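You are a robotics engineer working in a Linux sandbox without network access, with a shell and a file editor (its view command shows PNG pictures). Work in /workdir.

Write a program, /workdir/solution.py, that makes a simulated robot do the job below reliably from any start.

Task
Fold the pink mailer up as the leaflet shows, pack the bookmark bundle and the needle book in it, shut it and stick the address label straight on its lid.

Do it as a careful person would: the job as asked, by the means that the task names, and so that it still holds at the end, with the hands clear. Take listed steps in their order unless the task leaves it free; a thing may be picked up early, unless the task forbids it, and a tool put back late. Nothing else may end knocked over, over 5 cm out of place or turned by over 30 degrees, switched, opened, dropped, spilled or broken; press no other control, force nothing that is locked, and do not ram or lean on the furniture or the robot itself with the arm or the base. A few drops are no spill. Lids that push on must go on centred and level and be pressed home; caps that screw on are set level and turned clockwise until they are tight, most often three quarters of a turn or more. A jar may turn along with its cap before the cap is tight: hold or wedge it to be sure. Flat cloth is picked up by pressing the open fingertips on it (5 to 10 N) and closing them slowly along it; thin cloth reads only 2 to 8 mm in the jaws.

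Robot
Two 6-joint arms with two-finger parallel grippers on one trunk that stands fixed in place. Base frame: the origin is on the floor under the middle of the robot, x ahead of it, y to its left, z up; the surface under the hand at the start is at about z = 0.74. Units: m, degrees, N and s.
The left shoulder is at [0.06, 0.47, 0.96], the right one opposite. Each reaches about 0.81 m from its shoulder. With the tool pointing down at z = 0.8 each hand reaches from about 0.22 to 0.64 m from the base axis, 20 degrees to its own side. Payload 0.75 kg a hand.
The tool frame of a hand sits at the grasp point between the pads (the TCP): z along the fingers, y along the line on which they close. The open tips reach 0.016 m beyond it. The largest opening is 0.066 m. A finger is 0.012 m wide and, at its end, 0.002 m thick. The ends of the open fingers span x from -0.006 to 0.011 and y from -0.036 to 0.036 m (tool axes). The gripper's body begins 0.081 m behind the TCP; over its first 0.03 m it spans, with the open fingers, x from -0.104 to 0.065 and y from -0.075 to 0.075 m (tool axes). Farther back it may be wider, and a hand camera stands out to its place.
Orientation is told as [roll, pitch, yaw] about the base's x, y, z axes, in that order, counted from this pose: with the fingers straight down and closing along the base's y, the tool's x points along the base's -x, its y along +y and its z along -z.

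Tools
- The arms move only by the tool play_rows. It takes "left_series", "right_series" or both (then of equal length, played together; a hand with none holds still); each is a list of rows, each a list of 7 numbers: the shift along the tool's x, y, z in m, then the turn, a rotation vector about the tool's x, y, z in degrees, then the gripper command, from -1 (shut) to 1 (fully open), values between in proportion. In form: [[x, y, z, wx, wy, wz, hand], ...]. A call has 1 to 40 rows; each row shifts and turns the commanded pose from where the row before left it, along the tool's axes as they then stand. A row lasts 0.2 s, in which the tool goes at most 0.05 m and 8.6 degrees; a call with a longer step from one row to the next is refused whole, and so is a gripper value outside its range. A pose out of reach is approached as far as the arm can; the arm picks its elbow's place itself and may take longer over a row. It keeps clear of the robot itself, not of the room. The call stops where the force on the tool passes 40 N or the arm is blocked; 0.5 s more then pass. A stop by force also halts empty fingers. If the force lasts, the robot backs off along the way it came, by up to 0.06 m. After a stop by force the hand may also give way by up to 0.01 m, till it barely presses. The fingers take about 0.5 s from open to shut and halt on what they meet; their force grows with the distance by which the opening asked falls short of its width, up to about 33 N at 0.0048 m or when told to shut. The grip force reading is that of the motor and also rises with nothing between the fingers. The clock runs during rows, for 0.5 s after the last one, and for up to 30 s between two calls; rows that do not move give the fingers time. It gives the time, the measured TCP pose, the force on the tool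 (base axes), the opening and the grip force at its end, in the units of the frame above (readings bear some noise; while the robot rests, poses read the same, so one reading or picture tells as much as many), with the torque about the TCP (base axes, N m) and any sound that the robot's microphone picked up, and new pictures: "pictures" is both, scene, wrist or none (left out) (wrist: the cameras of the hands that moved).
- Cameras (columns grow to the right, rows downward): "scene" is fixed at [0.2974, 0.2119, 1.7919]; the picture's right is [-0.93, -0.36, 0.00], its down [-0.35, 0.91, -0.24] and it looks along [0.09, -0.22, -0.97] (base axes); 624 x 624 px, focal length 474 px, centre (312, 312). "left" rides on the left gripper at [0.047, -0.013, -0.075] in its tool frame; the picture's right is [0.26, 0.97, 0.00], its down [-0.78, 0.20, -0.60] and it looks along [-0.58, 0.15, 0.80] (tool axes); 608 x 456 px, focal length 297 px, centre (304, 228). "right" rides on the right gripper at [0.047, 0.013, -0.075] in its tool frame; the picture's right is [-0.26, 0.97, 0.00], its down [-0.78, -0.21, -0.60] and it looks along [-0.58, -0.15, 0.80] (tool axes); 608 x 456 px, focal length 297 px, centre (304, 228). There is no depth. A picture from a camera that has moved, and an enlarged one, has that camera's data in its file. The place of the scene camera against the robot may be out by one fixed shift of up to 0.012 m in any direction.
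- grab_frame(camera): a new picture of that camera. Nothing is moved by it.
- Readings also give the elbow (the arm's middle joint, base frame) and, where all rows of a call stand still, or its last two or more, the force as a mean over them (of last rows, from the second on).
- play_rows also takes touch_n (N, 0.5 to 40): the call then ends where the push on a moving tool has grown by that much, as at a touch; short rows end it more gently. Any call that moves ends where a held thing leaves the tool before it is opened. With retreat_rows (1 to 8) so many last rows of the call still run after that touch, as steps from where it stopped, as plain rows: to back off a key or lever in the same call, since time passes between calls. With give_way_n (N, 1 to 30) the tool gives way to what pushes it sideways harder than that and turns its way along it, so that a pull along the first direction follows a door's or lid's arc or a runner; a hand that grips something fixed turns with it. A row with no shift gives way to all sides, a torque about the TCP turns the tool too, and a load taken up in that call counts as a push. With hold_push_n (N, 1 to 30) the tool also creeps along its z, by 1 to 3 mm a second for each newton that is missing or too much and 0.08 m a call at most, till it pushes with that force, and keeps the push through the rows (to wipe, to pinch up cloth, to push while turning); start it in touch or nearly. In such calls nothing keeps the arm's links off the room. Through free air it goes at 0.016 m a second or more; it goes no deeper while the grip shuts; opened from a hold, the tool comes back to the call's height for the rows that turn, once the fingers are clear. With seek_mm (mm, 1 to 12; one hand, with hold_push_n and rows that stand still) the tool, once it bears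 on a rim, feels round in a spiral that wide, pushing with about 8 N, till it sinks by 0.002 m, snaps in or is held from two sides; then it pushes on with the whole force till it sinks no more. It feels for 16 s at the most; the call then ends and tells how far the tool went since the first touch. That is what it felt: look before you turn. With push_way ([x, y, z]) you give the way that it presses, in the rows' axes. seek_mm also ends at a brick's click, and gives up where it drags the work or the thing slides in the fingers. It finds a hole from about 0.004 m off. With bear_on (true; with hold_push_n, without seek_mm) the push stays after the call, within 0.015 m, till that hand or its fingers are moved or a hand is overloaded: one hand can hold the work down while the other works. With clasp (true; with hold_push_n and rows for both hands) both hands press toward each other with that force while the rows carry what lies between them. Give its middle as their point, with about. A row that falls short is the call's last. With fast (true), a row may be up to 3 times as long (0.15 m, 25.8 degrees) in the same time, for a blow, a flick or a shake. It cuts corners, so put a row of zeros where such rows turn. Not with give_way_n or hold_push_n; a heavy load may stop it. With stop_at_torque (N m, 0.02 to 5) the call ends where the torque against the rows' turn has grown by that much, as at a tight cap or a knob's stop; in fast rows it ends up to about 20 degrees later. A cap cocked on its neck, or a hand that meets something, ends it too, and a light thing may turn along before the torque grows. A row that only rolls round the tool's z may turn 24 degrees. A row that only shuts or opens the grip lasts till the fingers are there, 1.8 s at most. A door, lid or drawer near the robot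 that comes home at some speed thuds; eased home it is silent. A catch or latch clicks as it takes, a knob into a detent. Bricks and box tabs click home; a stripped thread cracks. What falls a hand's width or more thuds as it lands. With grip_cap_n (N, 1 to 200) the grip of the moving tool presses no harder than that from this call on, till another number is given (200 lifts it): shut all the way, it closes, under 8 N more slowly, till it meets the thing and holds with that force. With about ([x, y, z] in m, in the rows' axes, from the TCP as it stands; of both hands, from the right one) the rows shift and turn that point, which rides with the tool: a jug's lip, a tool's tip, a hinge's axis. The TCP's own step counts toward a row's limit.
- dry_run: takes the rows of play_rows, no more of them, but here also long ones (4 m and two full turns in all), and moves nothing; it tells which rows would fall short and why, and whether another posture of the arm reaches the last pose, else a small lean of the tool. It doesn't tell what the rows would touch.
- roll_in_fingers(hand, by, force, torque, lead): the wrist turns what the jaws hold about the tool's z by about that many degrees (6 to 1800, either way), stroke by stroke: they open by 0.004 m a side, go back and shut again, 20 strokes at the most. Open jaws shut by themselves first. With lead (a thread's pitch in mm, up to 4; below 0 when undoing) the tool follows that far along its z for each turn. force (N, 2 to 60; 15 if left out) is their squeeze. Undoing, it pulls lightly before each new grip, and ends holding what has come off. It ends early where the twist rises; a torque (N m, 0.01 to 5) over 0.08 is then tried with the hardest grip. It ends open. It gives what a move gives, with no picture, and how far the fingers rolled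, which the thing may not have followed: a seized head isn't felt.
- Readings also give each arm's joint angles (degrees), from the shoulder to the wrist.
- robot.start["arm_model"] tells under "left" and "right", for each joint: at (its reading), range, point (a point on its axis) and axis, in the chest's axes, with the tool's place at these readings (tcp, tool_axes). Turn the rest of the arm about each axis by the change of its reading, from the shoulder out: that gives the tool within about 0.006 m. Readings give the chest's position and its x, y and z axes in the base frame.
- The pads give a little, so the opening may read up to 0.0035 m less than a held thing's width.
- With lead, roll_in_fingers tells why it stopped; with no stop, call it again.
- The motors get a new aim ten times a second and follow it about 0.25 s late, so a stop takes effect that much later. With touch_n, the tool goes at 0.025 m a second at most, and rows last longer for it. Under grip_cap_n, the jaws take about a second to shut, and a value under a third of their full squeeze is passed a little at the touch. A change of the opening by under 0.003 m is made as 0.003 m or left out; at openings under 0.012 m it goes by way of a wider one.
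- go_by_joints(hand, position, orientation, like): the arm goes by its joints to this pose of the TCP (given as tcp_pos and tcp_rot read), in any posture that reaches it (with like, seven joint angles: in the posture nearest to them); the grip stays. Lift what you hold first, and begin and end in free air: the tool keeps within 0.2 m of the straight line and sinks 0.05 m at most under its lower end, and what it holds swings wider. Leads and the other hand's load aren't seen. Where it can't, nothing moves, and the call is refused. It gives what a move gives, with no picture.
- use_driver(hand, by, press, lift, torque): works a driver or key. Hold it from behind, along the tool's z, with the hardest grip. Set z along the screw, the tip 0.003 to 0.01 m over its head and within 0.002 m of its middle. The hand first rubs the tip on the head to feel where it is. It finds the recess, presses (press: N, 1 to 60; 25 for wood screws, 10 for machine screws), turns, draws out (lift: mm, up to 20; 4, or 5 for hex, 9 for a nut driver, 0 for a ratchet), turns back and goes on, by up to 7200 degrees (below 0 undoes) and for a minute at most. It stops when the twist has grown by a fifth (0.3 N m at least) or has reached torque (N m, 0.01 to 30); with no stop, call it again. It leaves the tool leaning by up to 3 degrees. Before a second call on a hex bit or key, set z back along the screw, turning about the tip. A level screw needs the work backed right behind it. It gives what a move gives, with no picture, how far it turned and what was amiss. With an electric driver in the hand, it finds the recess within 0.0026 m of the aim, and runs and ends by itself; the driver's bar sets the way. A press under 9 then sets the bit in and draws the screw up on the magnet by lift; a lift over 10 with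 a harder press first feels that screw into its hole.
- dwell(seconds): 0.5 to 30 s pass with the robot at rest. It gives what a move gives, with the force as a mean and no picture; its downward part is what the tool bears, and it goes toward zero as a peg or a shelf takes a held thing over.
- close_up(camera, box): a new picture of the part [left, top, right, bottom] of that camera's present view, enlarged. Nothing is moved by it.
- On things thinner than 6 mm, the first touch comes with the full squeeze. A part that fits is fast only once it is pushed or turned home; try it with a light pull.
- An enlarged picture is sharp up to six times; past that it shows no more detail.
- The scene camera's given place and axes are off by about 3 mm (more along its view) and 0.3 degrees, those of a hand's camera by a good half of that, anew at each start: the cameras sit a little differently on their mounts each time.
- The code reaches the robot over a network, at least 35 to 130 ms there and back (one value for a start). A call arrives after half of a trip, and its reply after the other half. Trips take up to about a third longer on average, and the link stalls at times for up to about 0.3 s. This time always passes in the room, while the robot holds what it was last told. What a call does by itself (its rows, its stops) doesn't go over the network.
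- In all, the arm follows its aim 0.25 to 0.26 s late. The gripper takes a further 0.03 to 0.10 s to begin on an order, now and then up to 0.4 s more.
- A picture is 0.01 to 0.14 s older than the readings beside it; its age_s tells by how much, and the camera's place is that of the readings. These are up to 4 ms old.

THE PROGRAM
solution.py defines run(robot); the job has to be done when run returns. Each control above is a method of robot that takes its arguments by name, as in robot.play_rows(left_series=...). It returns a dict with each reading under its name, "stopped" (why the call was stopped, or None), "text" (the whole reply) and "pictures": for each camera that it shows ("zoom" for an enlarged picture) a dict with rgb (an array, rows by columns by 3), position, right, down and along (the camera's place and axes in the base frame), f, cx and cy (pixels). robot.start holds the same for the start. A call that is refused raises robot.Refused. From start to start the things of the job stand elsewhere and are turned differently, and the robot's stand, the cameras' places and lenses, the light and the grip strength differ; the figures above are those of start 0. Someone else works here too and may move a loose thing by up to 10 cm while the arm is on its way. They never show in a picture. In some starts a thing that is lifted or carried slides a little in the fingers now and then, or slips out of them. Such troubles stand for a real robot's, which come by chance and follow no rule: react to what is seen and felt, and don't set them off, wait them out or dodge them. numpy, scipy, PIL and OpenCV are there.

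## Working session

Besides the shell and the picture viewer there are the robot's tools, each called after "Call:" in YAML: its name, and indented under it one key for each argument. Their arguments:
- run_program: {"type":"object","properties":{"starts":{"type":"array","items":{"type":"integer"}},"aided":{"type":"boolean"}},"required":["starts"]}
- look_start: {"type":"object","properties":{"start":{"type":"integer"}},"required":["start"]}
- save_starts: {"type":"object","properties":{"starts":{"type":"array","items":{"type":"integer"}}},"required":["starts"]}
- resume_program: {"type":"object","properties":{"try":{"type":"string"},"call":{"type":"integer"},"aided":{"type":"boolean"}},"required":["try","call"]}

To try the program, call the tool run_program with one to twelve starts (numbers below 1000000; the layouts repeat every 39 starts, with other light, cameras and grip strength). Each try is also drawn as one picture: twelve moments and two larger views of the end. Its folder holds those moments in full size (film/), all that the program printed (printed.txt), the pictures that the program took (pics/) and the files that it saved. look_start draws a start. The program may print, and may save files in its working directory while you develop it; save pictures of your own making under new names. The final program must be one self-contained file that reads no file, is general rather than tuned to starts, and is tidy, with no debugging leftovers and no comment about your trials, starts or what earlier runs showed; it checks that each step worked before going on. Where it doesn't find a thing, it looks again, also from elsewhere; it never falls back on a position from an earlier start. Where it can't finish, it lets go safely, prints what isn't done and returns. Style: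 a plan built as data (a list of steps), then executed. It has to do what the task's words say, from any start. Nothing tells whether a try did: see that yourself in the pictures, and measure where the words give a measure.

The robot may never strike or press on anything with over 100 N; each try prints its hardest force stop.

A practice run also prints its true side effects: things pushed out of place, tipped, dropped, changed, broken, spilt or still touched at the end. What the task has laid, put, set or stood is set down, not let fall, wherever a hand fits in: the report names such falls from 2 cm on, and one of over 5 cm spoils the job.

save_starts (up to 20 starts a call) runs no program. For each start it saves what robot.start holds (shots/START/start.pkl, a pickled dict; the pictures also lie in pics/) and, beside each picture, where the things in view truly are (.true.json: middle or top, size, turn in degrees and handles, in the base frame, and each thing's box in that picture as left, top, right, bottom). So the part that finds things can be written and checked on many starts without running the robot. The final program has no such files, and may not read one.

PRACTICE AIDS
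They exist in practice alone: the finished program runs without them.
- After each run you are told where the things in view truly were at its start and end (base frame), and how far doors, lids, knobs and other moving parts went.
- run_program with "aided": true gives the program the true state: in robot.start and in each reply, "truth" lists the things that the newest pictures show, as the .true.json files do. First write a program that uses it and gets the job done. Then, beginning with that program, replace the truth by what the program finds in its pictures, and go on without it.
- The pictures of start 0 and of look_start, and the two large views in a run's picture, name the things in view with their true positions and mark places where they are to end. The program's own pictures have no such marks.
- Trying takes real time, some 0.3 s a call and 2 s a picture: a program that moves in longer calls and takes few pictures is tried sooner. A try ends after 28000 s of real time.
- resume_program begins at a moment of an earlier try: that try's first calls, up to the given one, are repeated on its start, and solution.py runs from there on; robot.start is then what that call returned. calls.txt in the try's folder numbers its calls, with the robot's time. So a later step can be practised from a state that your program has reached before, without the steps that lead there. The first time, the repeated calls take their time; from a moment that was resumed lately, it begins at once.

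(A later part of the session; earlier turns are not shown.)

```bash
cd /workdir && cat src/g_fold.py
```

```text
## Folding
Edge=namedtuple('Edge','point outward span camera grip angle')
WING_EDGE=Edge((129.1,168),EX,56,EY,6,24)
EAR_EDGE=Edge((134.6,-77),EX,53,EY,6,28)
SIDE_EDGE=Edge((213.3,-22),EX,58,-EY,11,29)
def pry_pose(M,sg,edge,angle,width,side=0):
    """The inner fingertip stands beside a crease; the hand is turned about it by angle and leans sideways by side."""
    out=edge.outward; along=(sind(angle)*out-cosd(angle)*EZ)*cosd(side)+sind(side)*edge.camera
    T=posed(M,sg,np.array([*edge.point,2.6])-edge.span*out,along,cosd(angle)*out+sind(angle)*EZ,edge.camera,-width/2)
    return T@shift(-5.8*np.sign(side),0,0)
def pry_poses(M,sg,edge,side=0):
    down=pry_pose(M,sg,edge,-2,edge.span+8,side); return [up(down,40),down,pry_pose(M,sg,edge,edge.angle,edge.span,side)]
def pry(rig,h,name,edge):
    """Starts a flat flap: one fingertip stands beside its crease, the other takes its cut edge and lifts it."""
    arm=rig.arm[h]; width=min(66,edge.span+9); side=first_good((0,15,25,35),lambda side:ease(rig,h,pry_poses(rig.mailer,SIDE[h],edge,side))[0])[1]
    def place(angle,width): return pry_pose(rig.mailer,SIDE[h],edge,angle,width,side)
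    for roll in(-2,-2.7,-1.3):
        approach(rig,h,pry_poses(rig.mailer,SIDE[h],edge,side),width,name,then=[up(place(roll,width),14)])
        if rig.folds[name]>=6: return
        rig.move(h,up(place(roll,width),6),place(roll,width),Push(2.5*edge.grip+4),speed=20); dev('lag',arm.lag().round(1))
        arm.held_width=edge.span; rig.move(h,To(place(roll,edge.span+1),0),Grip(0,8),grip_cap_n=edge.grip); span=arm.opening; dev('pinch',name,round(span,1))
        if abs(span-edge.span)<7:
            arm.q_wanted=arm.solve(place(roll,span)); rig.folds[name]=edge.angle
            rig.move(h,place(20,span),To(place(edge.angle,span),None,np.maximum(arm.force,-23)),turn=15,wait=2); dev('pried',round(arm.opening,1),angles=name,force=h); rig.folds[name]=4
        arm.held_width=0; rig.move(h,Push(1.5*edge.grip)); rig.move(h,To(arm.goal(),66,.8*arm.force),Push(0),up(arm.goal(),30),grip_cap_n=200); look(rig,name,slack=3)
        if rig.folds[name]>=6: return
    raise Trouble(f'the {name} does not come up')
Key=namedtuple('Key','angle x radius depth slope swing width')
def wall_pose(M,sg,wall,key):
    """The pad behind a long wall: its tip at x, radius from the crease and depth into the card."""
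    out=EY if wall=='back' else -EY; along=-cosd(key.slope)*(cosd(key.swing)*EX+sind(key.swing)*out)-sind(key.slope)*EZ
    return posed(M@folded(wall,{wall:key.angle}),sg,key.x*EX+(51.5+key.radius)*out+key.depth*EZ,along,EZ,out-.3*EX,-key.width/2)
def wall_keys(*rows): return [Key(*row) for row in rows]
def key_at(keys,angle): return Key(angle,*[np.interp(angle,[key.angle for key in keys],column) for column in list(zip(*keys))[1:]])
UNDER_WING=wall_keys((0,135,116,3,42,-12,66),(0,118,116,4.5,42,-12,66))
UNDER_EAR=wall_keys((0,150,26,5,42,-15,66),(1,124,26,4,42,-15,66),(0,105,42,5,44,-15,66))
OVERFOLD={'back':wall_keys((2,68,110,4,36,-10,66),(15,68,100,-3,26,-4,66),(30,72,82,0,12,8,66),(45,72,66,0,4,20,50),(60,72,53,0,0,28,20),(74,72,50,0,0,25,20),(88,72,50,0,-2,25,20),(103,72,50,0,-8,25,24),(119,72,50,0,-16,25,28),(130,72,50,0,-24,20,28),(141,72,50,0,-34,15,28),(150,72,50,0,-44,10,28),(157,72,50,0,-49,5,28),(158,72,50,0,-49,5,28)),
 'front':wall_keys((45,58,52,0,10,22,50),(63,52,52,0,1,30,28),(77,48,52,0,-4,30,28),(91,48,52,0,-8,30,28),(105,48,52,0,-15,30,29),(118,48,52,0,-21,30,30),(131,48,52,0,-27,30,31),(141,48,52,0,-33,30,31),(146,48,52,0,-37,30,31),(146.1,48,52,0,-37,30,31))}
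LIFT_BACK=OVERFOLD['back'][:6]
LIFT_SPOTS=[((10,y,3),tilt,azimuth,roll) for y in(-5,12) for tilt in(35,48,18) for azimuth in(-55,-30,-5,15) for roll in(0,-30,30,-70)]
EAR_SPOT=((30,0,3),20,-25,-120)
OVERFOLD_SPOT={'back':((0,-18,3),38,-75,-90),'front':((72,21,3),45,0,100)}
def crease_moment(wall,angle):
    """What it takes to bend a long wall this far for the first time, in N mm."""
    return 14*min(angle,.45*angle+4.4)+np.interp(angle,[122,138,158],[0,200,500] if wall=='back' else [0,0,300])
def push_wall(rig,h,wall,keys,rest=None,inward=0,across=0):
    """Pushes a long wall through these keys with the force that its crease needs, adding to it where the hand lags."""
    arm=rig.arm[h]; extra=0
    for key in keys:
        R=(rig.mailer@folded(wall,{wall:key.angle}))[:3,:3]; rig.folds[wall]=key.angle
        need=(crease_moment(wall,key.angle) if rest is None else 14*(key.angle-rest))/key.radius
        force=R@[-SIDE[h]*across*need*sind(key.angle)**2,-inward if wall=='back' else inward,need+extra+1e-3]
        rig.move(h,To(wall_pose(rig.mailer,SIDE[h],wall,key),key.width,force),speed=40,turn=15); extra=np.clip(extra+.8*arm.lacking(R[:,2]),-3,7)
        dev('push',key.angle,round(extra,1),force=h)
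def way_behind(keys,angle,ear=0):
    """The keys that bring a finger from the side behind a long wall and its ear, which stand at these angles."""
    key=key_at(keys,angle-2)._replace(width=50); high=key._replace(depth=min(0,47*sind(ear))-8,slope=key.slope+6,swing=max(key.swing,32))
    return [high._replace(x=150),high._replace(x=115),key._replace(depth=-5)]
def reach_behind(rig,h,wall,keys):
    """Brings a finger behind a wall that stands partly raised; returns the keys that are still to go."""
    def way(): return way_behind(keys,rig.folds[wall],rig.folds[LETTER[h]+wall+' ear'])
    approach(rig,h,[wall_pose(rig.mailer,SIDE[h],wall,key) for key in way()+keys[-3:]],50,wall)
    rig.move(h,*[wall_pose(rig.mailer,SIDE[h],wall,key) for key in way()])
    return [key for key in keys if key.angle>rig.folds[wall]+2]
def leave_wall(rig,h,wall,keys,angles,rest,ear):
    """Lets a long wall spring back through these angles, and takes the hand away from it."""
    push_wall(rig,h,wall,[key._replace(width=max(key.width,38)) for key in(key_at(keys,angle) for angle in angles)],rest); rig.folds.update({wall:rest-3,'L '+wall+' ear':ear,'R '+wall+' ear':ear})
    look(rig,slack=3); way=way_behind(keys,rest-3,ear); way[-1]=way[-1]._replace(depth=way[0].depth)
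    rig.move(h,*[To(wall_pose(rig.mailer,SIDE[h],wall,key),46,(0,0,0)) for key in way[::-1]])
def overfold(rig,h,wall):
    """Bends a long wall far past upright and keeps it there a while, so that it springs back to upright."""
    keys=reach_behind(rig,h,wall,OVERFOLD[wall]); how=dict(inward=3.5,across=.6*(wall=='front'))
    if wall=='back': push_wall(rig,h,wall,keys,**how); rig.folds['lid']=-30
    else:
        for low,high,ears in((0,120,20),(120,135,0),(135,144,-15),(144,180,-30)):
            push_wall(rig,h,wall,[key for key in keys if low<key.angle<=high],**how); rig.folds.update({ear:min(ears,rig.folds[ear]) for ear in('L front ear','R front ear')}); look(rig,slack=3)
    dev('overfolded',angles=wall); rig.call('dwell',seconds=30); dev('held',angles=wall)
    leave_wall(rig,h,wall,OVERFOLD[wall],(125,91),88,-22)
def ear_pinch(M,sg,wall_angle,ear_angle,swing,width=THICK):
    """The pads lie on the faces of a front ear, close to its crease."""
    ear='LR'[sg>0]+' front ear'; frame=M@folded(ear,{'front':wall_angle,ear:ear_angle})
    return posed(frame,sg,np.array([102,-93.5,0]),-cosd(swing)*EX+sind(swing)*EY,EZ,-EY,-width/2)
LIFT_FRONT=[(0,47,-15),(10,46,-12),(25,42,-3),(45,30,12),(70,18,24),(92,12,28)]
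def lift_poses(M,h): return [wall_pose(M,SIDE[h],'back',key) for key in UNDER_WING+LIFT_BACK+way_behind(LIFT_BACK,33)[:1]]
def lift_work(h):
    M=np.eye(4); return [(h,pry_poses(M,SIDE[h],WING_EDGE,22)),(h,lift_poses(M,h)),(OTHER[h],[stand(M,-SIDE[h],*LIFT_SPOTS[0])])]
def raise_back(rig):
    """Starts the back wall by way of a lid wing."""
    look(rig,'back','lid'); h=handier(rig,lift_work); holder=OTHER[h]; wing=LETTER[h]+'wing'; make_room(rig,lift_work(h)); park(rig,holder)
    spot=best_spot(rig,holder,LIFT_SPOTS,{'back':72})
    if rig.folds['back']<8:
        pry(rig,h,wing,WING_EDGE); poses=lift_poses(rig.mailer,h); travel(rig,h,up(poses[0],60),ease(rig,h,poses)[1]); hold_floor(rig,holder,spot,20); look(rig)
        rig.move(h,up(lift_poses(rig.mailer,h)[0],6),free=True); rig.settle(h); keys=UNDER_WING+LIFT_BACK
    else:
        hold_floor(rig,holder,spot,20); keys=reach_behind(rig,h,'back',LIFT_BACK)
    push_wall(rig,h,'back',keys); dev('lifted',angles=('back','lid')); rig.folds[wing]=10; leave_wall(rig,h,'back',LIFT_BACK,(56,40),36,0)
def back_work(h):
    M=np.eye(4); sg=SIDE[h]; keys=OVERFOLD['back']; keys=way_behind(keys,33)+keys[3:6]+keys[7:-1:2]+way_behind(keys,85,-22)[::-2]
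    return [(h,[wall_pose(M,sg,'back',key) for key in keys]),(OTHER[h],[stand(M,-sg,*OVERFOLD_SPOT['back'])]),*front_work()]
def front_work():
    M=np.eye(4); work=[('left',pry_poses(M,-1,EAR_EDGE)),('left',[wall_pose(M,-1,'front',UNDER_EAR[0])]+[ear_pinch(M,-1,*key) for key in LIFT_FRONT]),('left',[wall_pose(M,-1,'front',key) for key in way_behind(OVERFOLD['front'],43)[:1]+OVERFOLD['front'][:-1:3]])]
    return work+[('right',[stand(M,1,*spot)]) for spot in(EAR_SPOT,OVERFOLD_SPOT['front'])]
def stand_back(rig):
    look(rig,'back','lid'); h=handier(rig,back_work); pin(rig,OTHER[h],OVERFOLD_SPOT['back'],back_work(h),27); overfold(rig,h,'back')
def raise_front(rig):
    """Starts the front wall by its left ear."""
    h='left'; ear='L front ear'; make_room(rig,front_work()); park(rig,'right'); look(rig,'front')
    if rig.folds['front']<7: pry(rig,h,ear,EAR_EDGE)
    keys=[key._replace(angle=max(key.angle,rig.folds['front']-3)) for key in UNDER_EAR]; lift=[key for key in LIFT_FRONT if key[0]>keys[0].angle+3]; start=(keys[0].angle,*LIFT_FRONT[0][1:])
    poses=[wall_pose(rig.mailer,-1,'front',key) for key in keys]+[ear_pinch(rig.mailer,-1,*key) for key in lift]
    travel(rig,h,shift(0,30,60)@poses[0],ease(rig,h,poses)[1],66); hold_floor(rig,'right',EAR_SPOT); look(rig)
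    rig.move(h,up(wall_pose(rig.mailer,-1,'front',keys[0]),4),free=True); rig.settle(h)
    rig.folds[ear]=47; rig.move(h,*[wall_pose(rig.mailer,-1,'front',key) for key in keys],ear_pinch(rig.mailer,-1,*start,66),To(ear_pinch(rig.mailer,-1,*start,4),4),speed=40); pinch(rig,h,THICK,'front ear')
    for key in lift:
        rig.folds.update({'front':key[0],ear:key[1]}); normal=(rig.mailer@folded('front',rig.folds))[:3,2]
        rig.move(h,To(ear_pinch(rig.mailer,-1,*key),None,normal*crease_moment('front',key[0])/42),speed=40,turn=15); dev('lift',key[0],round(rig.arm[h].opening,1),angles='front',force=h)
    rig.folds.update({'front':45,ear:20}); T=ear_pinch(rig.mailer,-1,45,22,16); rig.move(h,To(T,None,(0,0,0))); unpinch(rig,h,26,back(T,55))
def stand_front(rig):
    hold_floor(rig,'right',OVERFOLD_SPOT['front'],26); overfold(rig,'left','front')
def wall_is_raised(rig,wall):
    look(rig,wall,'lid',slack=3); return rig.folds[wall]>=(24 if wall=='back' else 33)
def wall_stands(rig,wall):
    look(rig,wall,'lid',slack=3); return rig.folds[wall]>=79
# The fingers pass astride a long wall: x of the tips, how far the inner pad is before the card, the opening,
# and the pushes along the wall and away from it that the ear's crease needs.
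EAR_WAY=[(155,-32,14,0,0),(116,-32,14,0,0),(120,6,26,0,2.5),(110,26,34,3,3),(92,32,38,5,1.5),(76,31,37,5.5,0),(72,34,30,6,0),(65,28,24,5.5,0),(61,17,13,4,.5)]
EAR_WAY_OUT=[(72,40,36,0,0),(80,46,43,0,0),(92,50,50,0,0),(110,46,50,0,0),(150,40,50,0,0),(155,-25,24,0,0)]
def ear_way(M,sg,wall,angle,keys):
    """The hand sinks a little as it goes in, to pass under the lid's wing."""
    R=(M@folded(wall,{wall:angle}))[:3,:3]
    def key(x,gap,width): sunk=np.interp(x,[68,92],[3.5,0]); return Key(angle,x,28-sunk,gap-width,0,32-sunk,width)
    return [To(wall_pose(M,sg,wall,key(x,gap,width)),width,R@[-sg*along,0,away]) for x,gap,width,along,away in keys]
def behind_ear(angle): return [(x,min(-24,47*sind(angle)-14),*rest) for x,_,*rest in EAR_WAY[:2]]
def fold_ear(rig,h,wall):
    """Sweeps an ear in with the inner finger and squeezes it toward its wall, so that it springs back to square.

    The outer finger meanwhile rights a wall that has sagged, since its ear would stand too high for the side.
    """
    ear=LETTER[h]+wall+' ear'; look(rig,'front','back',ear); steady(rig,h,*side_work(rig,h,'ears'),spot=FAR_SPOT)
    def way(keys): return ear_way(rig.mailer,SIDE[h],wall,rig.folds[wall],keys)
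    approach(rig,h,way(behind_ear(rig.folds[ear])+EAR_WAY[2:]),14,wall,ear)
    for keys,angle,speed in((behind_ear(rig.folds[ear])+EAR_WAY[2:6],100,50),(EAR_WAY[6:8],135,30)): rig.folds[ear]=angle; rig.move(h,*way(keys),speed=speed); dev('sweep',angles=(ear,wall),force=h)
    rig.folds.update({ear:160,wall:np.interp(rig.folds[wall],[80,88],[98,88])}); rig.move(h,*way(EAR_WAY[8:]),speed=15); rig.call('dwell',seconds=6)
    dev('squeezed',round(rig.arm[h].opening,1),angles=(ear,wall),force=h); held_back=np.linalg.norm(rig.arm[h].lag())>20
    rig.folds.update({ear:30 if held_back else 94,wall:88}); rig.move(h,*way(EAR_WAY_OUT),speed=40)
def ear_is_in(rig,h,wall):
    ear=LETTER[h]+wall+' ear'; look(rig,ear,wall,otherwise={ear:30}); return rig.folds[ear]>80 and rig.folds[wall]>82.5
def side_pose(M,sg,x,z,slope,camera,offset):
    """The fingers point in across a side of the blank and down by slope; the tip of one pad is at x, z."""
    return posed(M,sg,np.array([x,-3*(camera[1]<0),z]),-cosd(slope)*EX-sind(slope)*EZ,sind(slope)*EX-cosd(slope)*EZ,camera,offset)
def hook_way(M,sg,keys): return [side_pose(M,sg,x,z,slope,EY,33) for x,z,slope in keys]
def roll_way(M,sg,keys): return [To(side_pose(M,sg,x,z,slope,-EY,-width/2),width) for x,z,slope,width in keys]
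HOOK=[(223,34,57),(223,4,57),(204,4,55),(189,14,46),(177,38,35),(151,69,28),(122,87,28),(92,92,28)]
UNHOOK=[(130,83,28),(165,60,30),(215,62,34),(215,110,60)]
ROLL_UP=[(205,68,84,66),(170,76,80,66),(135,90,74,66),(100,88,72,66),(80,84,72,66)]
ROLL_IN=[(67,72,72,62),(61,56,72,52),(53,44,76,54),(62,39,84,42),(70,36,94,33),(73,34,101,29)]
ROLL_AGAIN=[(97,100,72,44),(97,59,72,44),(81,60,72,44),(68,63,72,44),(70,61,74,25),(69,53,76,26),(63,45,79,32),(57,36,85,38),(63,33,93,33),(71,33,100,26)]
ROLL_SHUT=[(76,35,100,24),(80,36,94,16),(83,36,89,10),(83,39,86,10)]
ROLL_DOWN=[(83,36,88,10),(83,30,92,10),(83,26,96,10),(83,25,99,10),(83,24,100,10),(83,22,100,10),(83,20,100,10)]
DOWN_GRIPS=(24,24,24,24,20,17,14)
ROLL_OFF=[(83,30,92,10),(84,100,90,10)]
PRESS=[(85.5,102,90,0),(85.5,69,90,0),(85.5,62,90,0)]
def is_curled(rig,h): return rig.folds[LETTER[h]+'top']+rig.folds[LETTER[h]+'inner']>85
def side_work(rig,h,stage):
    """The runs of poses for a stage of the work on one side; the left side is done in one place."""
    M=np.eye(4); sg=SIDE[h]; roll=ROLL_AGAIN[::3] if is_curled(rig,h) else ROLL_UP[::2]+ROLL_IN[2::3]
    stages={'ears':[[to.pose for to in ear_way(M,sg,wall,min(87,rig.folds[wall]),behind_ear(-37)+EAR_WAY[2::2])] for wall in('front','back')],'pry':[pry_poses(M,sg,SIDE_EDGE)],
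            'hook':[hook_way(M,sg,HOOK[1::2]+UNHOOK[-2:])],'roll':[[to.pose for to in roll_way(M,sg,roll+ROLL_DOWN[-1:])]]}
    return stages[stage] if h=='right' else sum(stages.values(),[])
def raise_side(rig,h):
    """Gets a finger under a side of the blank and breaks the crease of its outer wall."""
    side=LETTER[h]; sg=SIDE[h]
    steady(rig,h,*side_work(rig,h,'pry')); pry(rig,h,side+'inner',SIDE_EDGE); steady(rig,h,*side_work(rig,h,'hook'))
    way=hook_way(rig.mailer,sg,HOOK); approach(rig,h,way,66,then=[up(way[1],10)])
    way=hook_way(rig.mailer,sg,HOOK); rig.folds.update({side+'outer':84,side+'top':6,side+'inner':16}); rig.move(h,up(way[1],3),*way[1:],speed=50); dev('hooked',angles=side+'outer',force=h)
    rig.folds.update({side+'outer':44,side+'top':4,side+'inner':14}); rig.move(h,*hook_way(rig.mailer,sg,UNHOOK),speed=80)
def side_is_raised(rig,h):
    side=LETTER[h]; look(rig,side+'outer',side+'inner'); return at(folded(side+'inner',rig.folds),(213*SIDE[h],0,0))[2]>76
def roll_side(rig,h):
    """Rolls a side over the ears, squeezes the double wall shut and slides down it till its tab clicks home."""
    side=LETTER[h]; arm=rig.arm[h]; steady(rig,h,*side_work(rig,h,'roll'))
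    rise,roll=(ROLL_AGAIN[:2],ROLL_AGAIN[2:]) if is_curled(rig,h) else (ROLL_UP,ROLL_IN)
    def way(keys): return roll_way(rig.mailer,SIDE[h],keys)
    approach(rig,h,way(rise+roll+ROLL_DOWN),rise[0][3]); rig.clicked=False; rig.folds[side+'outer']=90; rig.move(h,*way(rise),speed=50)
    rig.folds.update({side+'top':90,side+'inner':45,side+'front ear':90,side+'back ear':90})
    for to in way(roll): rig.move(h,to,speed=30,turn=20); dev('roll',angles=(side+'outer',side+'top',side+'inner'),force=h)
    rig.folds[side+'inner']=90
    for to in way(ROLL_SHUT):
        rig.move(h,To(to.pose,0),Grip(0),speed=10,turn=10,grip_cap_n=24); dev('shut',round(arm.opening,1),angles=(side+'outer',side+'top',side+'inner'),force=h)
        if arm.opening<10.5: break
    for to,grip in zip(way(ROLL_DOWN),DOWN_GRIPS):
        if rig.clicked or not 7<arm.opening<13: break
        rig.move(h,to.pose,speed=15,wait=1,grip_cap_n=grip); dev('down',round(arm.opening,1),rig.clicked,angles=(side+'outer',side+'top',side+'inner'),force=h)
    rig.move(h,way(ROLL_OFF)[0].pose,speed=30); unpinch(rig,h,28,way(ROLL_OFF)[1].pose)
def side_stands(rig,h):
    """Whether the tab holds a rolled side upright; if the side has sprung back, this sees how it lies now."""
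    names=[LETTER[h]+name for name in('outer','top','inner')]; look(rig,*names,slack=2,otherwise=dict(zip(names,(52,54,62)))); stands=rig.folds[names[0]]>82
    if stands: rig.folds.update(dict.fromkeys(names,90))
    return stands
def lock_side(rig,h):
    """Rolls a side in; then presses on top of it, which seats its tab and squares the long walls."""
    def way(): return [to.pose for to in roll_way(rig.mailer,SIDE[h],PRESS)]
    if rig.folds[LETTER[h]+'outer']<90:
        roll_side(rig,h)
        if not side_stands(rig,h): raise Trouble(f'the {h} side has sprung back')
    approach(rig,h,way(),0); above,over,on_top=way(); rig.move(h,over,speed=40); rig.move(h,on_top,Push(30),Grip(0,2),Push(0),over,speed=15); rig.move(h,above); rig.locked.add(h)
    dev('pressed',rig.clicked,angles=[LETTER[h]+x for x in('outer','top','inner')])
def side_is_locked(rig,h): return side_stands(rig,h) and h in rig.locked
def turn_flap(rig,h,name,grip,angle,rest,seconds):
    """Pinches a flap of the lid and turns it by angle; grip gives the hand's pose for each angle of the flap."""
    start=rig.folds[name]; turns=np.linspace(start,angle,5)[1:]
    approach(rig,h,[back(grip(start),55),*map(grip,[start,*turns])],50,'lid',name); start=rig.folds[name]
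    rig.move(h,back(grip(start),45),grip(start)); pinch(rig,h,THICK,name)
    for rig.folds[name] in turns: rig.move(h,grip(rig.folds[name]),turn=20)
    rig.call('dwell',seconds=seconds); dev('turned',angles=name); rig.folds[name]=rest
    rig.move(h,grip((angle+rest)/2),grip(rest+2)); unpinch(rig,h,30,back(grip(rest+2),58))
def tuck_pose(M,folds,angle): return posed(M@folded('tuck',dict(folds,tuck=angle)),1,np.array([52,233.9,THICK/2]),-cosd(25)*EX-sind(25)*EY,EZ,EY)
def fold_tuck(rig):
    look(rig,'lid','tuck'); poses=[tuck_pose(np.eye(4),rig.folds,angle) for angle in(0,60,120)]; steady(rig,'right',[back(poses[0],55),*poses])
    turn_flap(rig,'right','tuck',lambda angle:tuck_pose(rig.mailer,rig.folds,angle),120,66,10)
def tuck_is_bent(rig):
    look(rig,'lid','tuck'); return rig.folds['tuck']>55
def wing_pose(M,sg,folds,angle):
    wing='LR'[sg>0]+' wing'; return posed(M@folded(wing,{**folds,wing:angle}),sg,np.array([99.5,160,THICK/2]),-sind(55)*EX-cosd(55)*EY,EZ,EY)
def lid_way(M,sg,folds,keys):
    """Both pads lie along the lid: x of their tips, how far the front one is before the card, the opening, the push."""
    frame=M@folded('lid',folds)
    return [To(posed(frame,sg,np.array([x,160.5,gap-width]),-cosd(35)*EX-sind(35)*EY,EZ,EY-.3*EX,-width/2),width,-sg*push*M[:3,0]) for x,gap,width,push in keys]
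WING_WAY=[(140,28,40,0),(106,28,40,0),(94,36,48,3),(79,38,48,7),(65,35,41,8),(55,28,30,5),(48,18,17,0),(47,15,14,0)]
WING_WAY_OUT=[(56,36,40,0),(70,48,54,0),(84,54,62,0),(102,54,62,0),(140,46,62,0)]
def fold_wing(rig,h):
    """Turns a wing of the lid in, then squeezes it toward the lid, so that it springs back to a little past square."""
    wing=LETTER[h]+'wing'; sg=SIDE[h]; look(rig,'lid',wing); turns=[wing_pose(np.eye(4),sg,rig.folds,angle) for angle in(0,55,108)]
    steady(rig,h,[back(turns[0],55),*turns],[to.pose for to in lid_way(np.eye(4),sg,rig.folds,WING_WAY[::3])])
    if rig.folds[wing]<45: turn_flap(rig,h,wing,lambda angle:wing_pose(rig.mailer,sg,rig.folds,angle),108,55,3)
    approach(rig,h,lid_way(rig.mailer,sg,rig.folds,WING_WAY),40,'lid')
    for to,rig.folds[wing] in zip(lid_way(rig.mailer,sg,rig.folds,WING_WAY),(55,55,70,90,110,130,150,156)): rig.move(h,to,speed=30)
    rig.call('dwell',seconds=5); dev('squeezed',angles=wing); rig.folds[wing]=96; rig.move(h,*lid_way(rig.mailer,sg,rig.folds,WING_WAY_OUT),speed=40)
def wing_is_in(rig,h):
    wing=LETTER[h]+'wing'; look(rig,'lid',wing); return 88<rig.folds[wing]<112
```

```bash
cd /workdir && cat src/f_hold.py src/d_room.py
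```

```text
## Holding and moving the mailer
# Hand poses are written for the right hand in the mailer's frame; sg = -1 mirrors them for the left one.
def posed(frame,sg,point,along,closing,camera,offset=0):
    mirror=np.array([sg,1,1]); return frame@hand(mirror*point,mirror*along,mirror*closing,mirror*camera,offset)
def stand(M,sg,point,tilt,azimuth,roll):
    """Shut fingers on a point, leaning toward azimuth (0: their own side, 90: the lid)."""
    along=lean(tilt,azimuth); top=-lean(90-tilt,azimuth+180)
    camera=cosd(roll)*top+sind(roll)*np.array([-sind(azimuth),cosd(azimuth),0]); T=posed(M,sg,np.array(point,float),along,np.cross(along,camera),camera)
    return up(T,np.abs(T[2,:2])@[5.8,2.2])
def wall_grip(M,sg):
    """Fingers astride the side wall that is nearest, from above."""
    return posed(M,sg,np.array([87.4,-6,20]),lean(28,-90)-.07*EX,EX,EY)
def approach(rig,h,poses,width,*angles,then=()):
    """Takes a hand to the first of the poses that it is to go through, and looks at the mailer once more."""
    let_go(rig,h); start=poses[0].pose if isinstance(poses[0],To) else poses[0]
    travel(rig,h,start,ease(rig,h,poses)[1],width,then); rig.settle(h); look(rig,*angles)
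def pinch(rig,h,thickness,what,*way,slack=2.5,**how):
    """Shuts the fingers and checks that they hold something this thick."""
    arm=rig.arm[h]; arm.held_width=thickness; rig.move(h,*way,Grip(0,5),**how)
    dev('pinch',what,round(arm.opening,1))
    if abs(arm.opening-thickness)>slack: raise Trouble(f'the fingers missed the {what}')
def unpinch(rig,h,width,*then,**how):
    rig.arm[h].held_width=0; rig.move(h,Push(0),Grip(width),*then,grip_cap_n=200,**how)
def hold_floor(rig,h,spot,force=25,onward=()):
    """One hand pins the mailer to the table."""
    arm=rig.arm[h]
    if arm.holds==spot: return
    T=stand(rig.mailer,SIDE[h],*spot); approach(rig,h,[up(T,40),T,*onward],0,then=[up(T,12)])
    T=stand(rig.mailer,SIDE[h],*spot); rig.move(h,up(T,6),T,Push(force),speed=20); arm.holds=spot; dev('hold',h,force=h)
    if arm.lag()[2]<-5: raise Trouble(f'the {h} hand did not get down on the mailer')
def hold_wall(rig,h):
    """One hand takes the mailer by a side wall."""
    arm=rig.arm[h]
    if arm.holds=='wall': return
    park(rig,OTHER[h]); T=wall_grip(rig.mailer,SIDE[h]); approach(rig,h,[back(T,62),T],30)
    T=wall_grip(rig.mailer,SIDE[h]); rig.move(h,back(T,45),T); arm.holds='wall'; pinch(rig,h,9.6,'side wall')
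def let_go(rig,h):
    arm=rig.arm[h]; holds,arm.holds=arm.holds,None
    if holds=='wall': unpinch(rig,h,28,back(arm.goal(),62))
    elif holds: rig.move(h,Push(0),back(arm.goal(),25),speed=100)
PARKED={h:stand(on_table(300,0,-90),SIDE[h],(400,0,170),5,30,90) for h in HANDS}
def is_parked(rig,h): return apart(PARKED[h],rig.arm[h].goal())[0]<15
def park(rig,h):
    let_go(rig,h)
    if not is_parked(rig,h): travel(rig,h,PARKED[h],1,then=[] if rig.arm[h].carries else [Grip(66,1)])
def drag(rig,hands,goal):
    """Slides the mailer over the mat with these hands, which pull against the friction of their own push."""
    start=rig.mailer; length,angle=apart(start,goal); shares=np.linspace(0,1,int(max(length/10,angle/3))+4)[1:]; states={h:[] for h in hands}
    for h in hands:
        arm=rig.arm[h]; grip=inv(start)@arm.goal(); q=arm.q_wanted; way=((goal-start)@grip)[:3,3]; pull=-.45*arm.force[2]*way/(np.linalg.norm(way)+3)
        for t in shares:
            q=arm.solve(between(start,goal,t)@grip,q); states[h].append((q,arm.width,arm.force+pull))
    rig.mailer=goal; rig.play(states,wait=2)
    for h in hands: dev('dragged',h,force=h)
def best_spot(rig,h,spots,folds,goal=None):
    """A spot for shut fingers that keeps the hand clear of the card with these folds, and that it can take to goal."""
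    card=at(rig.mailer,card_points(folds)); raised=cKDTree(np.vstack([card[card[:,2]>TABLE+12],[0,0,0]]))
    def rate(spot):
        T=stand(rig.mailer,SIDE[h],*spot); end=T if goal is None else stand(goal,SIDE[h],*spot)
        return min(ease(rig,h,[up(T,40),T,end],width=0)[0],ease(rig,h,[T],raised,width=0)[0])
    rating,spot=first_good(spots,rate); dev('spot',h,round(rating),spot); dev('tight spot',h,round(rating),spot,when=rating<8)
    return spot
SLIDE_SPOTS=[((x,y,3),tilt,azimuth,roll) for x,y in((170,0),(120,0),(110,75),(105,160)) for tilt in(15,30,42) for azimuth in(0,45,-45,80) for roll in(0,90,-90,180)]
def slide(rig,goal):
    """Both hands press on the flat sides of the blank and slide it to goal."""
    for h in HANDS: park(rig,h)
    for h in HANDS: spot=best_spot(rig,h,SLIDE_SPOTS,rig.folds,goal); hold_floor(rig,h,spot,14,[stand(goal,SIDE[h],*spot)])
    drag(rig,HANDS,goal)
    for h in HANDS: let_go(rig,h)
def make_room(rig,work,holder=None):
    """Moves the mailer, if need be, to where there is room for the work: by the holder's wall, if that stands."""
    look(rig)
    for _ in range(2):
        rating,goal=place_for(rig,work+([(holder,[wall_grip(np.eye(4),SIDE[holder])])] if holder else []))
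        dev('place',round(rating),goal[:2,3],round(yaw_of(goal)),when=goal is not rig.mailer); dev('tight place',round(rating),when=rating<9)
        if goal is rig.mailer: return
        if holder: hold_wall(rig,holder); rig.move(holder,Push(1)); drag(rig,[holder],goal); rig.move(holder,Push(22))
        else: slide(rig,goal)
        look(rig,slack=4); length,angle=apart(goal,rig.mailer)
        if length<8 and angle<3: return
def pin(rig,h,spot,work,force):
    """Makes room for the work and has this hand pin the mailer's base."""
    if rig.arm[h].holds!=spot: make_room(rig,[*work,(h,[stand(np.eye(4),SIDE[h],*spot)])]); park(rig,OTHER[h]); hold_floor(rig,h,spot,force); look(rig)
SIDE_SPOT=((42,-4,3),32,-5,-140)
FAR_SPOT=((-10,-4,3),18,-18,-118)
def steady(rig,h,*works,spot=SIDE_SPOT):
    """Makes room for these runs of poses of one hand, and has the other one hold the mailer."""
    holder=OTHER[h]; work=[(h,poses) for poses in works]
    if rig.folds[LETTER[holder]+'outer']<80: return pin(rig,holder,spot,work+[(holder,[stand(np.eye(4),SIDE[holder],*SIDE_SPOT)])],31)
    make_room(rig,work,holder); hold_wall(rig,holder)
    if rig.arm[holder].force[2]>-20: rig.move(holder,Push(22)); look(rig)
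def withdraw(rig):
    """After a mishap, takes the hands out of the mailer: first the working one, then the one that holds it."""
    for h in sorted(HANDS,key=lambda h:rig.arm[h].holds is not None):
        arm=rig.arm[h]
        try:
            if arm.holds: let_go(rig,h)
            elif arm.carries and arm.carries.name in ITEMS: put_back(rig,h)
            elif not arm.carries and (arm.is_gripping() or room_test(rig,h)(arm.q,arm.opening)<15):
                arm.resync(); unpinch(rig,h,max(arm.opening,min(arm.opening+25,40)),back(arm.goal(),60))
        except Trouble as trouble: print(f'While drawing back: {trouble}.')
## Room for the hands
def shell(x,y,z,step=14):
    """Points on the faces of a box."""
    axes=[np.linspace(a,b,int((b-a)/step)+2) for a,b in(x,y,z)]; points=np.array(np.meshgrid(*axes)).reshape(3,-1).T
    return points[np.any([np.isin(points[:,i],axes[i][[0,-1]]) for i in range(3)],0)]
def finger_points():
    points=[]
    for depth in(0,10,22,36,53,70,85):
        across=np.linspace(np.interp(depth,[0,75],[-5.8,-32]),np.interp(depth,[0,55,70],[5.8,16,26]),2+depth//30)
        points+=[(x,y,-depth) for x in across for y in(0,np.interp(depth,[0,53,70],[2.2,24,26]))]
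    return np.array(points)
FINGER=finger_points()
BODY=np.vstack([shell((-32,20),(-77,77),(-117,-88)),shell((20,62),(-30,30),(-108,-83)),shell((-122,-60),(-27,27),(-155,-110)),shell((-30,26),(-28,28),(-235,-117),20)])
FOREARM=shell((-25,25),(-25,25),(-300,10),25)
PLATFORM=(shift(-130,0,825),np.array([300,700,40]))  # what the arms stand on: middle and half sizes
def fingers(width): one=FINGER+[0,max(width,0)/2,0]; return np.vstack([one,one*[1,-1,1]])
def arm_points(h,q,width):
    frames=links(h,q); return np.vstack([at(frames[5]@TIP,np.vstack([fingers(width),BODY])),at(frames[3],FOREARM)])
def box_room(box,points):
    d=np.abs(at(inv(box[0]),points))-box[1]; return (np.linalg.norm(np.maximum(d,0),axis=1)+np.minimum(d.max(1),0)).min()
def leaflet_room(rig,points):
    """The leaflet leans away from the far end of the work area."""
    return ((points-[rig.far_end,0,TABLE])@[-sind(60),0,cosd(60)]).min()
def ease(rig,h,poses,avoid=None,touch=None,width=66):
    """Rates how much room and reach a hand has along these poses, and tells which way its wrist must bend.

    avoid holds further points to keep away from; touch names a thing that the fingers may meet.
    """
    poses=[x.pose if isinstance(x,To) else x for x in poses]
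    path=[between(A,B,t) for A,B in zip(poses,poses[1:]) for t in(0,.25,.5,.75)]+poses[-1:]; postures=[ik(h,T@inv(TIP)) for T in path]
    if not all(postures): return -99,0
    q=np.array(postures)-rig.arm[h].offset
    spare=np.min([np.minimum(q-LIMITS[:,0],LIMITS[:,1]-q).min(2),np.abs(q[...,4])-10,(q[...,2]-25)/2],0).min(0)
    spare[np.abs(np.diff(q,axis=0,prepend=q[:1])).max((0,2))>90]=-50
    body,tips=[np.vstack([at(T,points) for T in path[::2]]) for points in(BODY,fingers(width))]
    room=[box_room(PLATFORM,body),2*(body[:,2].min()-TABLE),leaflet_room(rig,body)+25]+[box_room(box,body) for box in rig.things.values()]+[3*box_room(box,tips) for name,box in rig.things.items() if name!=touch]
    if avoid is not None: room.append(avoid.query(np.vstack([body,tips]),distance_upper_bound=60)[0].min()-8)
    way=np.argmax(np.minimum(spare,12)+4*(np.array([1,-1])*rig.arm[h].q_wanted[4]>0))
    return min(2*spare.max(),*room),(1,-1)[way]
def first_good(options,rate,enough=16):
    """The rating and the first option that rates well enough, or else the best one."""
    best=(-np.inf,None)
    for option in options:
        rating=rate(option)
        if rating>=enough: return enough,option
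        if rating>best[0]: best=rating,option
    return best
def place_for(rig,work):
    """A rating and a place for the mailer with room for work: pairs of a hand and poses in the mailer's frame."""
    card=card_points(rig.folds); best=[-np.inf]
    grid=[(x,y,yaw) for x in(370,355,385,340,305,290) for y in range(-100,221,10) for yaw in(-90,-100,-80,-110)]
    grid.sort(key=lambda p:2*abs(p[0]-370)+abs(p[1]-rig.mailer[1,3])+5*abs(p[2]+90))
    def rate(M,rating):
        for h,poses in work:
            if rating<=best[0]: break
            rating=min(rating,ease(rig,h,[M@T for T in poses])[0])
        best[0]=max(best[0],rating)
        return rating
    def card_room(M): return 3*min(leaflet_room(rig,at(M,card)),*[box_room(box,at(M,card)) for box in rig.things.values()])
    here=rate(rig.mailer,99)
    if here>=10: return 21,rig.mailer
    rating,place=first_good((on_table(*p) for p in grid),lambda M:rate(M,card_room(M)),20)
    return (rating,place) if rating>here+3 else (here,rig.mailer)
def handier(rig,work):
    """The hand for which work(hand) finds the better place."""
    return max(HANDS,key=lambda h:place_for(rig,work(h))[0])
def room_test(rig,h):
    """A function that tells how far a posture of this arm keeps from everything."""
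    other=rig.arm[OTHER[h]]; arm=cKDTree(arm_points(other.h,other.q_wanted+other.offset,other.opening))
    card=cKDTree(at(rig.mailer,card_points(rig.folds)))
    def room(q,width):
        points=arm_points(h,q+rig.arm[h].offset,width)
        return min(card.query(points,distance_upper_bound=40)[0].min(),arm.query(points,distance_upper_bound=60)[0].min()-15,points[:,2].min()-TABLE,leaflet_room(rig,points),
                   box_room(PLATFORM,points[:-len(FOREARM)]),*[box_room(box,points) for box in rig.things.values()])
    return room
def travel(rig,h,T,bend=0,width=None,then=(),direct=True):
    """Takes a free hand to T by the shortest of some routes that keeps clear of everything."""
    arm=rig.arm[h]; arm.offset=arm.usual_offset; room=room_test(rig,h); outward=-SIDE[h]; width=arm.width if width is None else width
    start,end=arm.q_wanted,arm.solve(T,bend=bend)
    def exits(q):
        yield []
        here=arm.tip(q)
        for way_out in(up(here,60),back(here,60),shift(0,60*outward,70)@here,shift(-50,40*outward,80)@here,up(back(here,70),80),shift(-30,130*outward,130)@here):
            try: near=arm.solve(way_out,q)
            except OutOfReach: continue
            if np.abs(near-q).max()<60: yield [near]
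    def aside(q): return np.r_[-8*outward,-5,100,q[3:]]
    pairs=[(a,b) for a in exits(start) for b in exits(end)]
    routes=[[*a,*b,end] for a,b in pairs if direct]+[[*a,aside((a or [start])[0]),aside((b or [end])[0]),*b,end] for a,b in pairs]
    routes.sort(key=lambda route:np.abs(np.diff([start,*route],axis=0)*[2,2,2,1,1,.5]).max(1).sum()+10*len(route))
    ends=[(arm.tip(q)[:3,3],room(q,width)-3) for q in(start,end)]; legs={}
    def needed(q): return min(25,*[there+.2*np.linalg.norm(arm.tip(q)[:3,3]-place) for place,there in ends])
    def margin(route):
        for a,b in zip([start,*route],route):
            key=a.tobytes()+b.tobytes()
            if key not in legs: legs[key]=min(room(q,width)-needed(q) for q in arm.swing(a,b))
            yield legs[key]
    spare,route=first_good(routes,lambda route:min(margin(route)),0)
    dev('tight way',h,round(spare),when=spare<0)
    if width<arm.width: rig.move(h,Grip(width,2))
    if arm.is_gripping() and not arm.carries: raise Trouble(f'the {h} fingers have caught hold of something')
    try: rig.move(h,Grip(width,1),*map(Swing,route),*then,speed=100,free=True)
    except Refusal:
        if not direct: raise
        dev('detour',h); travel(rig,h,T,bend,width,then,direct=False)
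```

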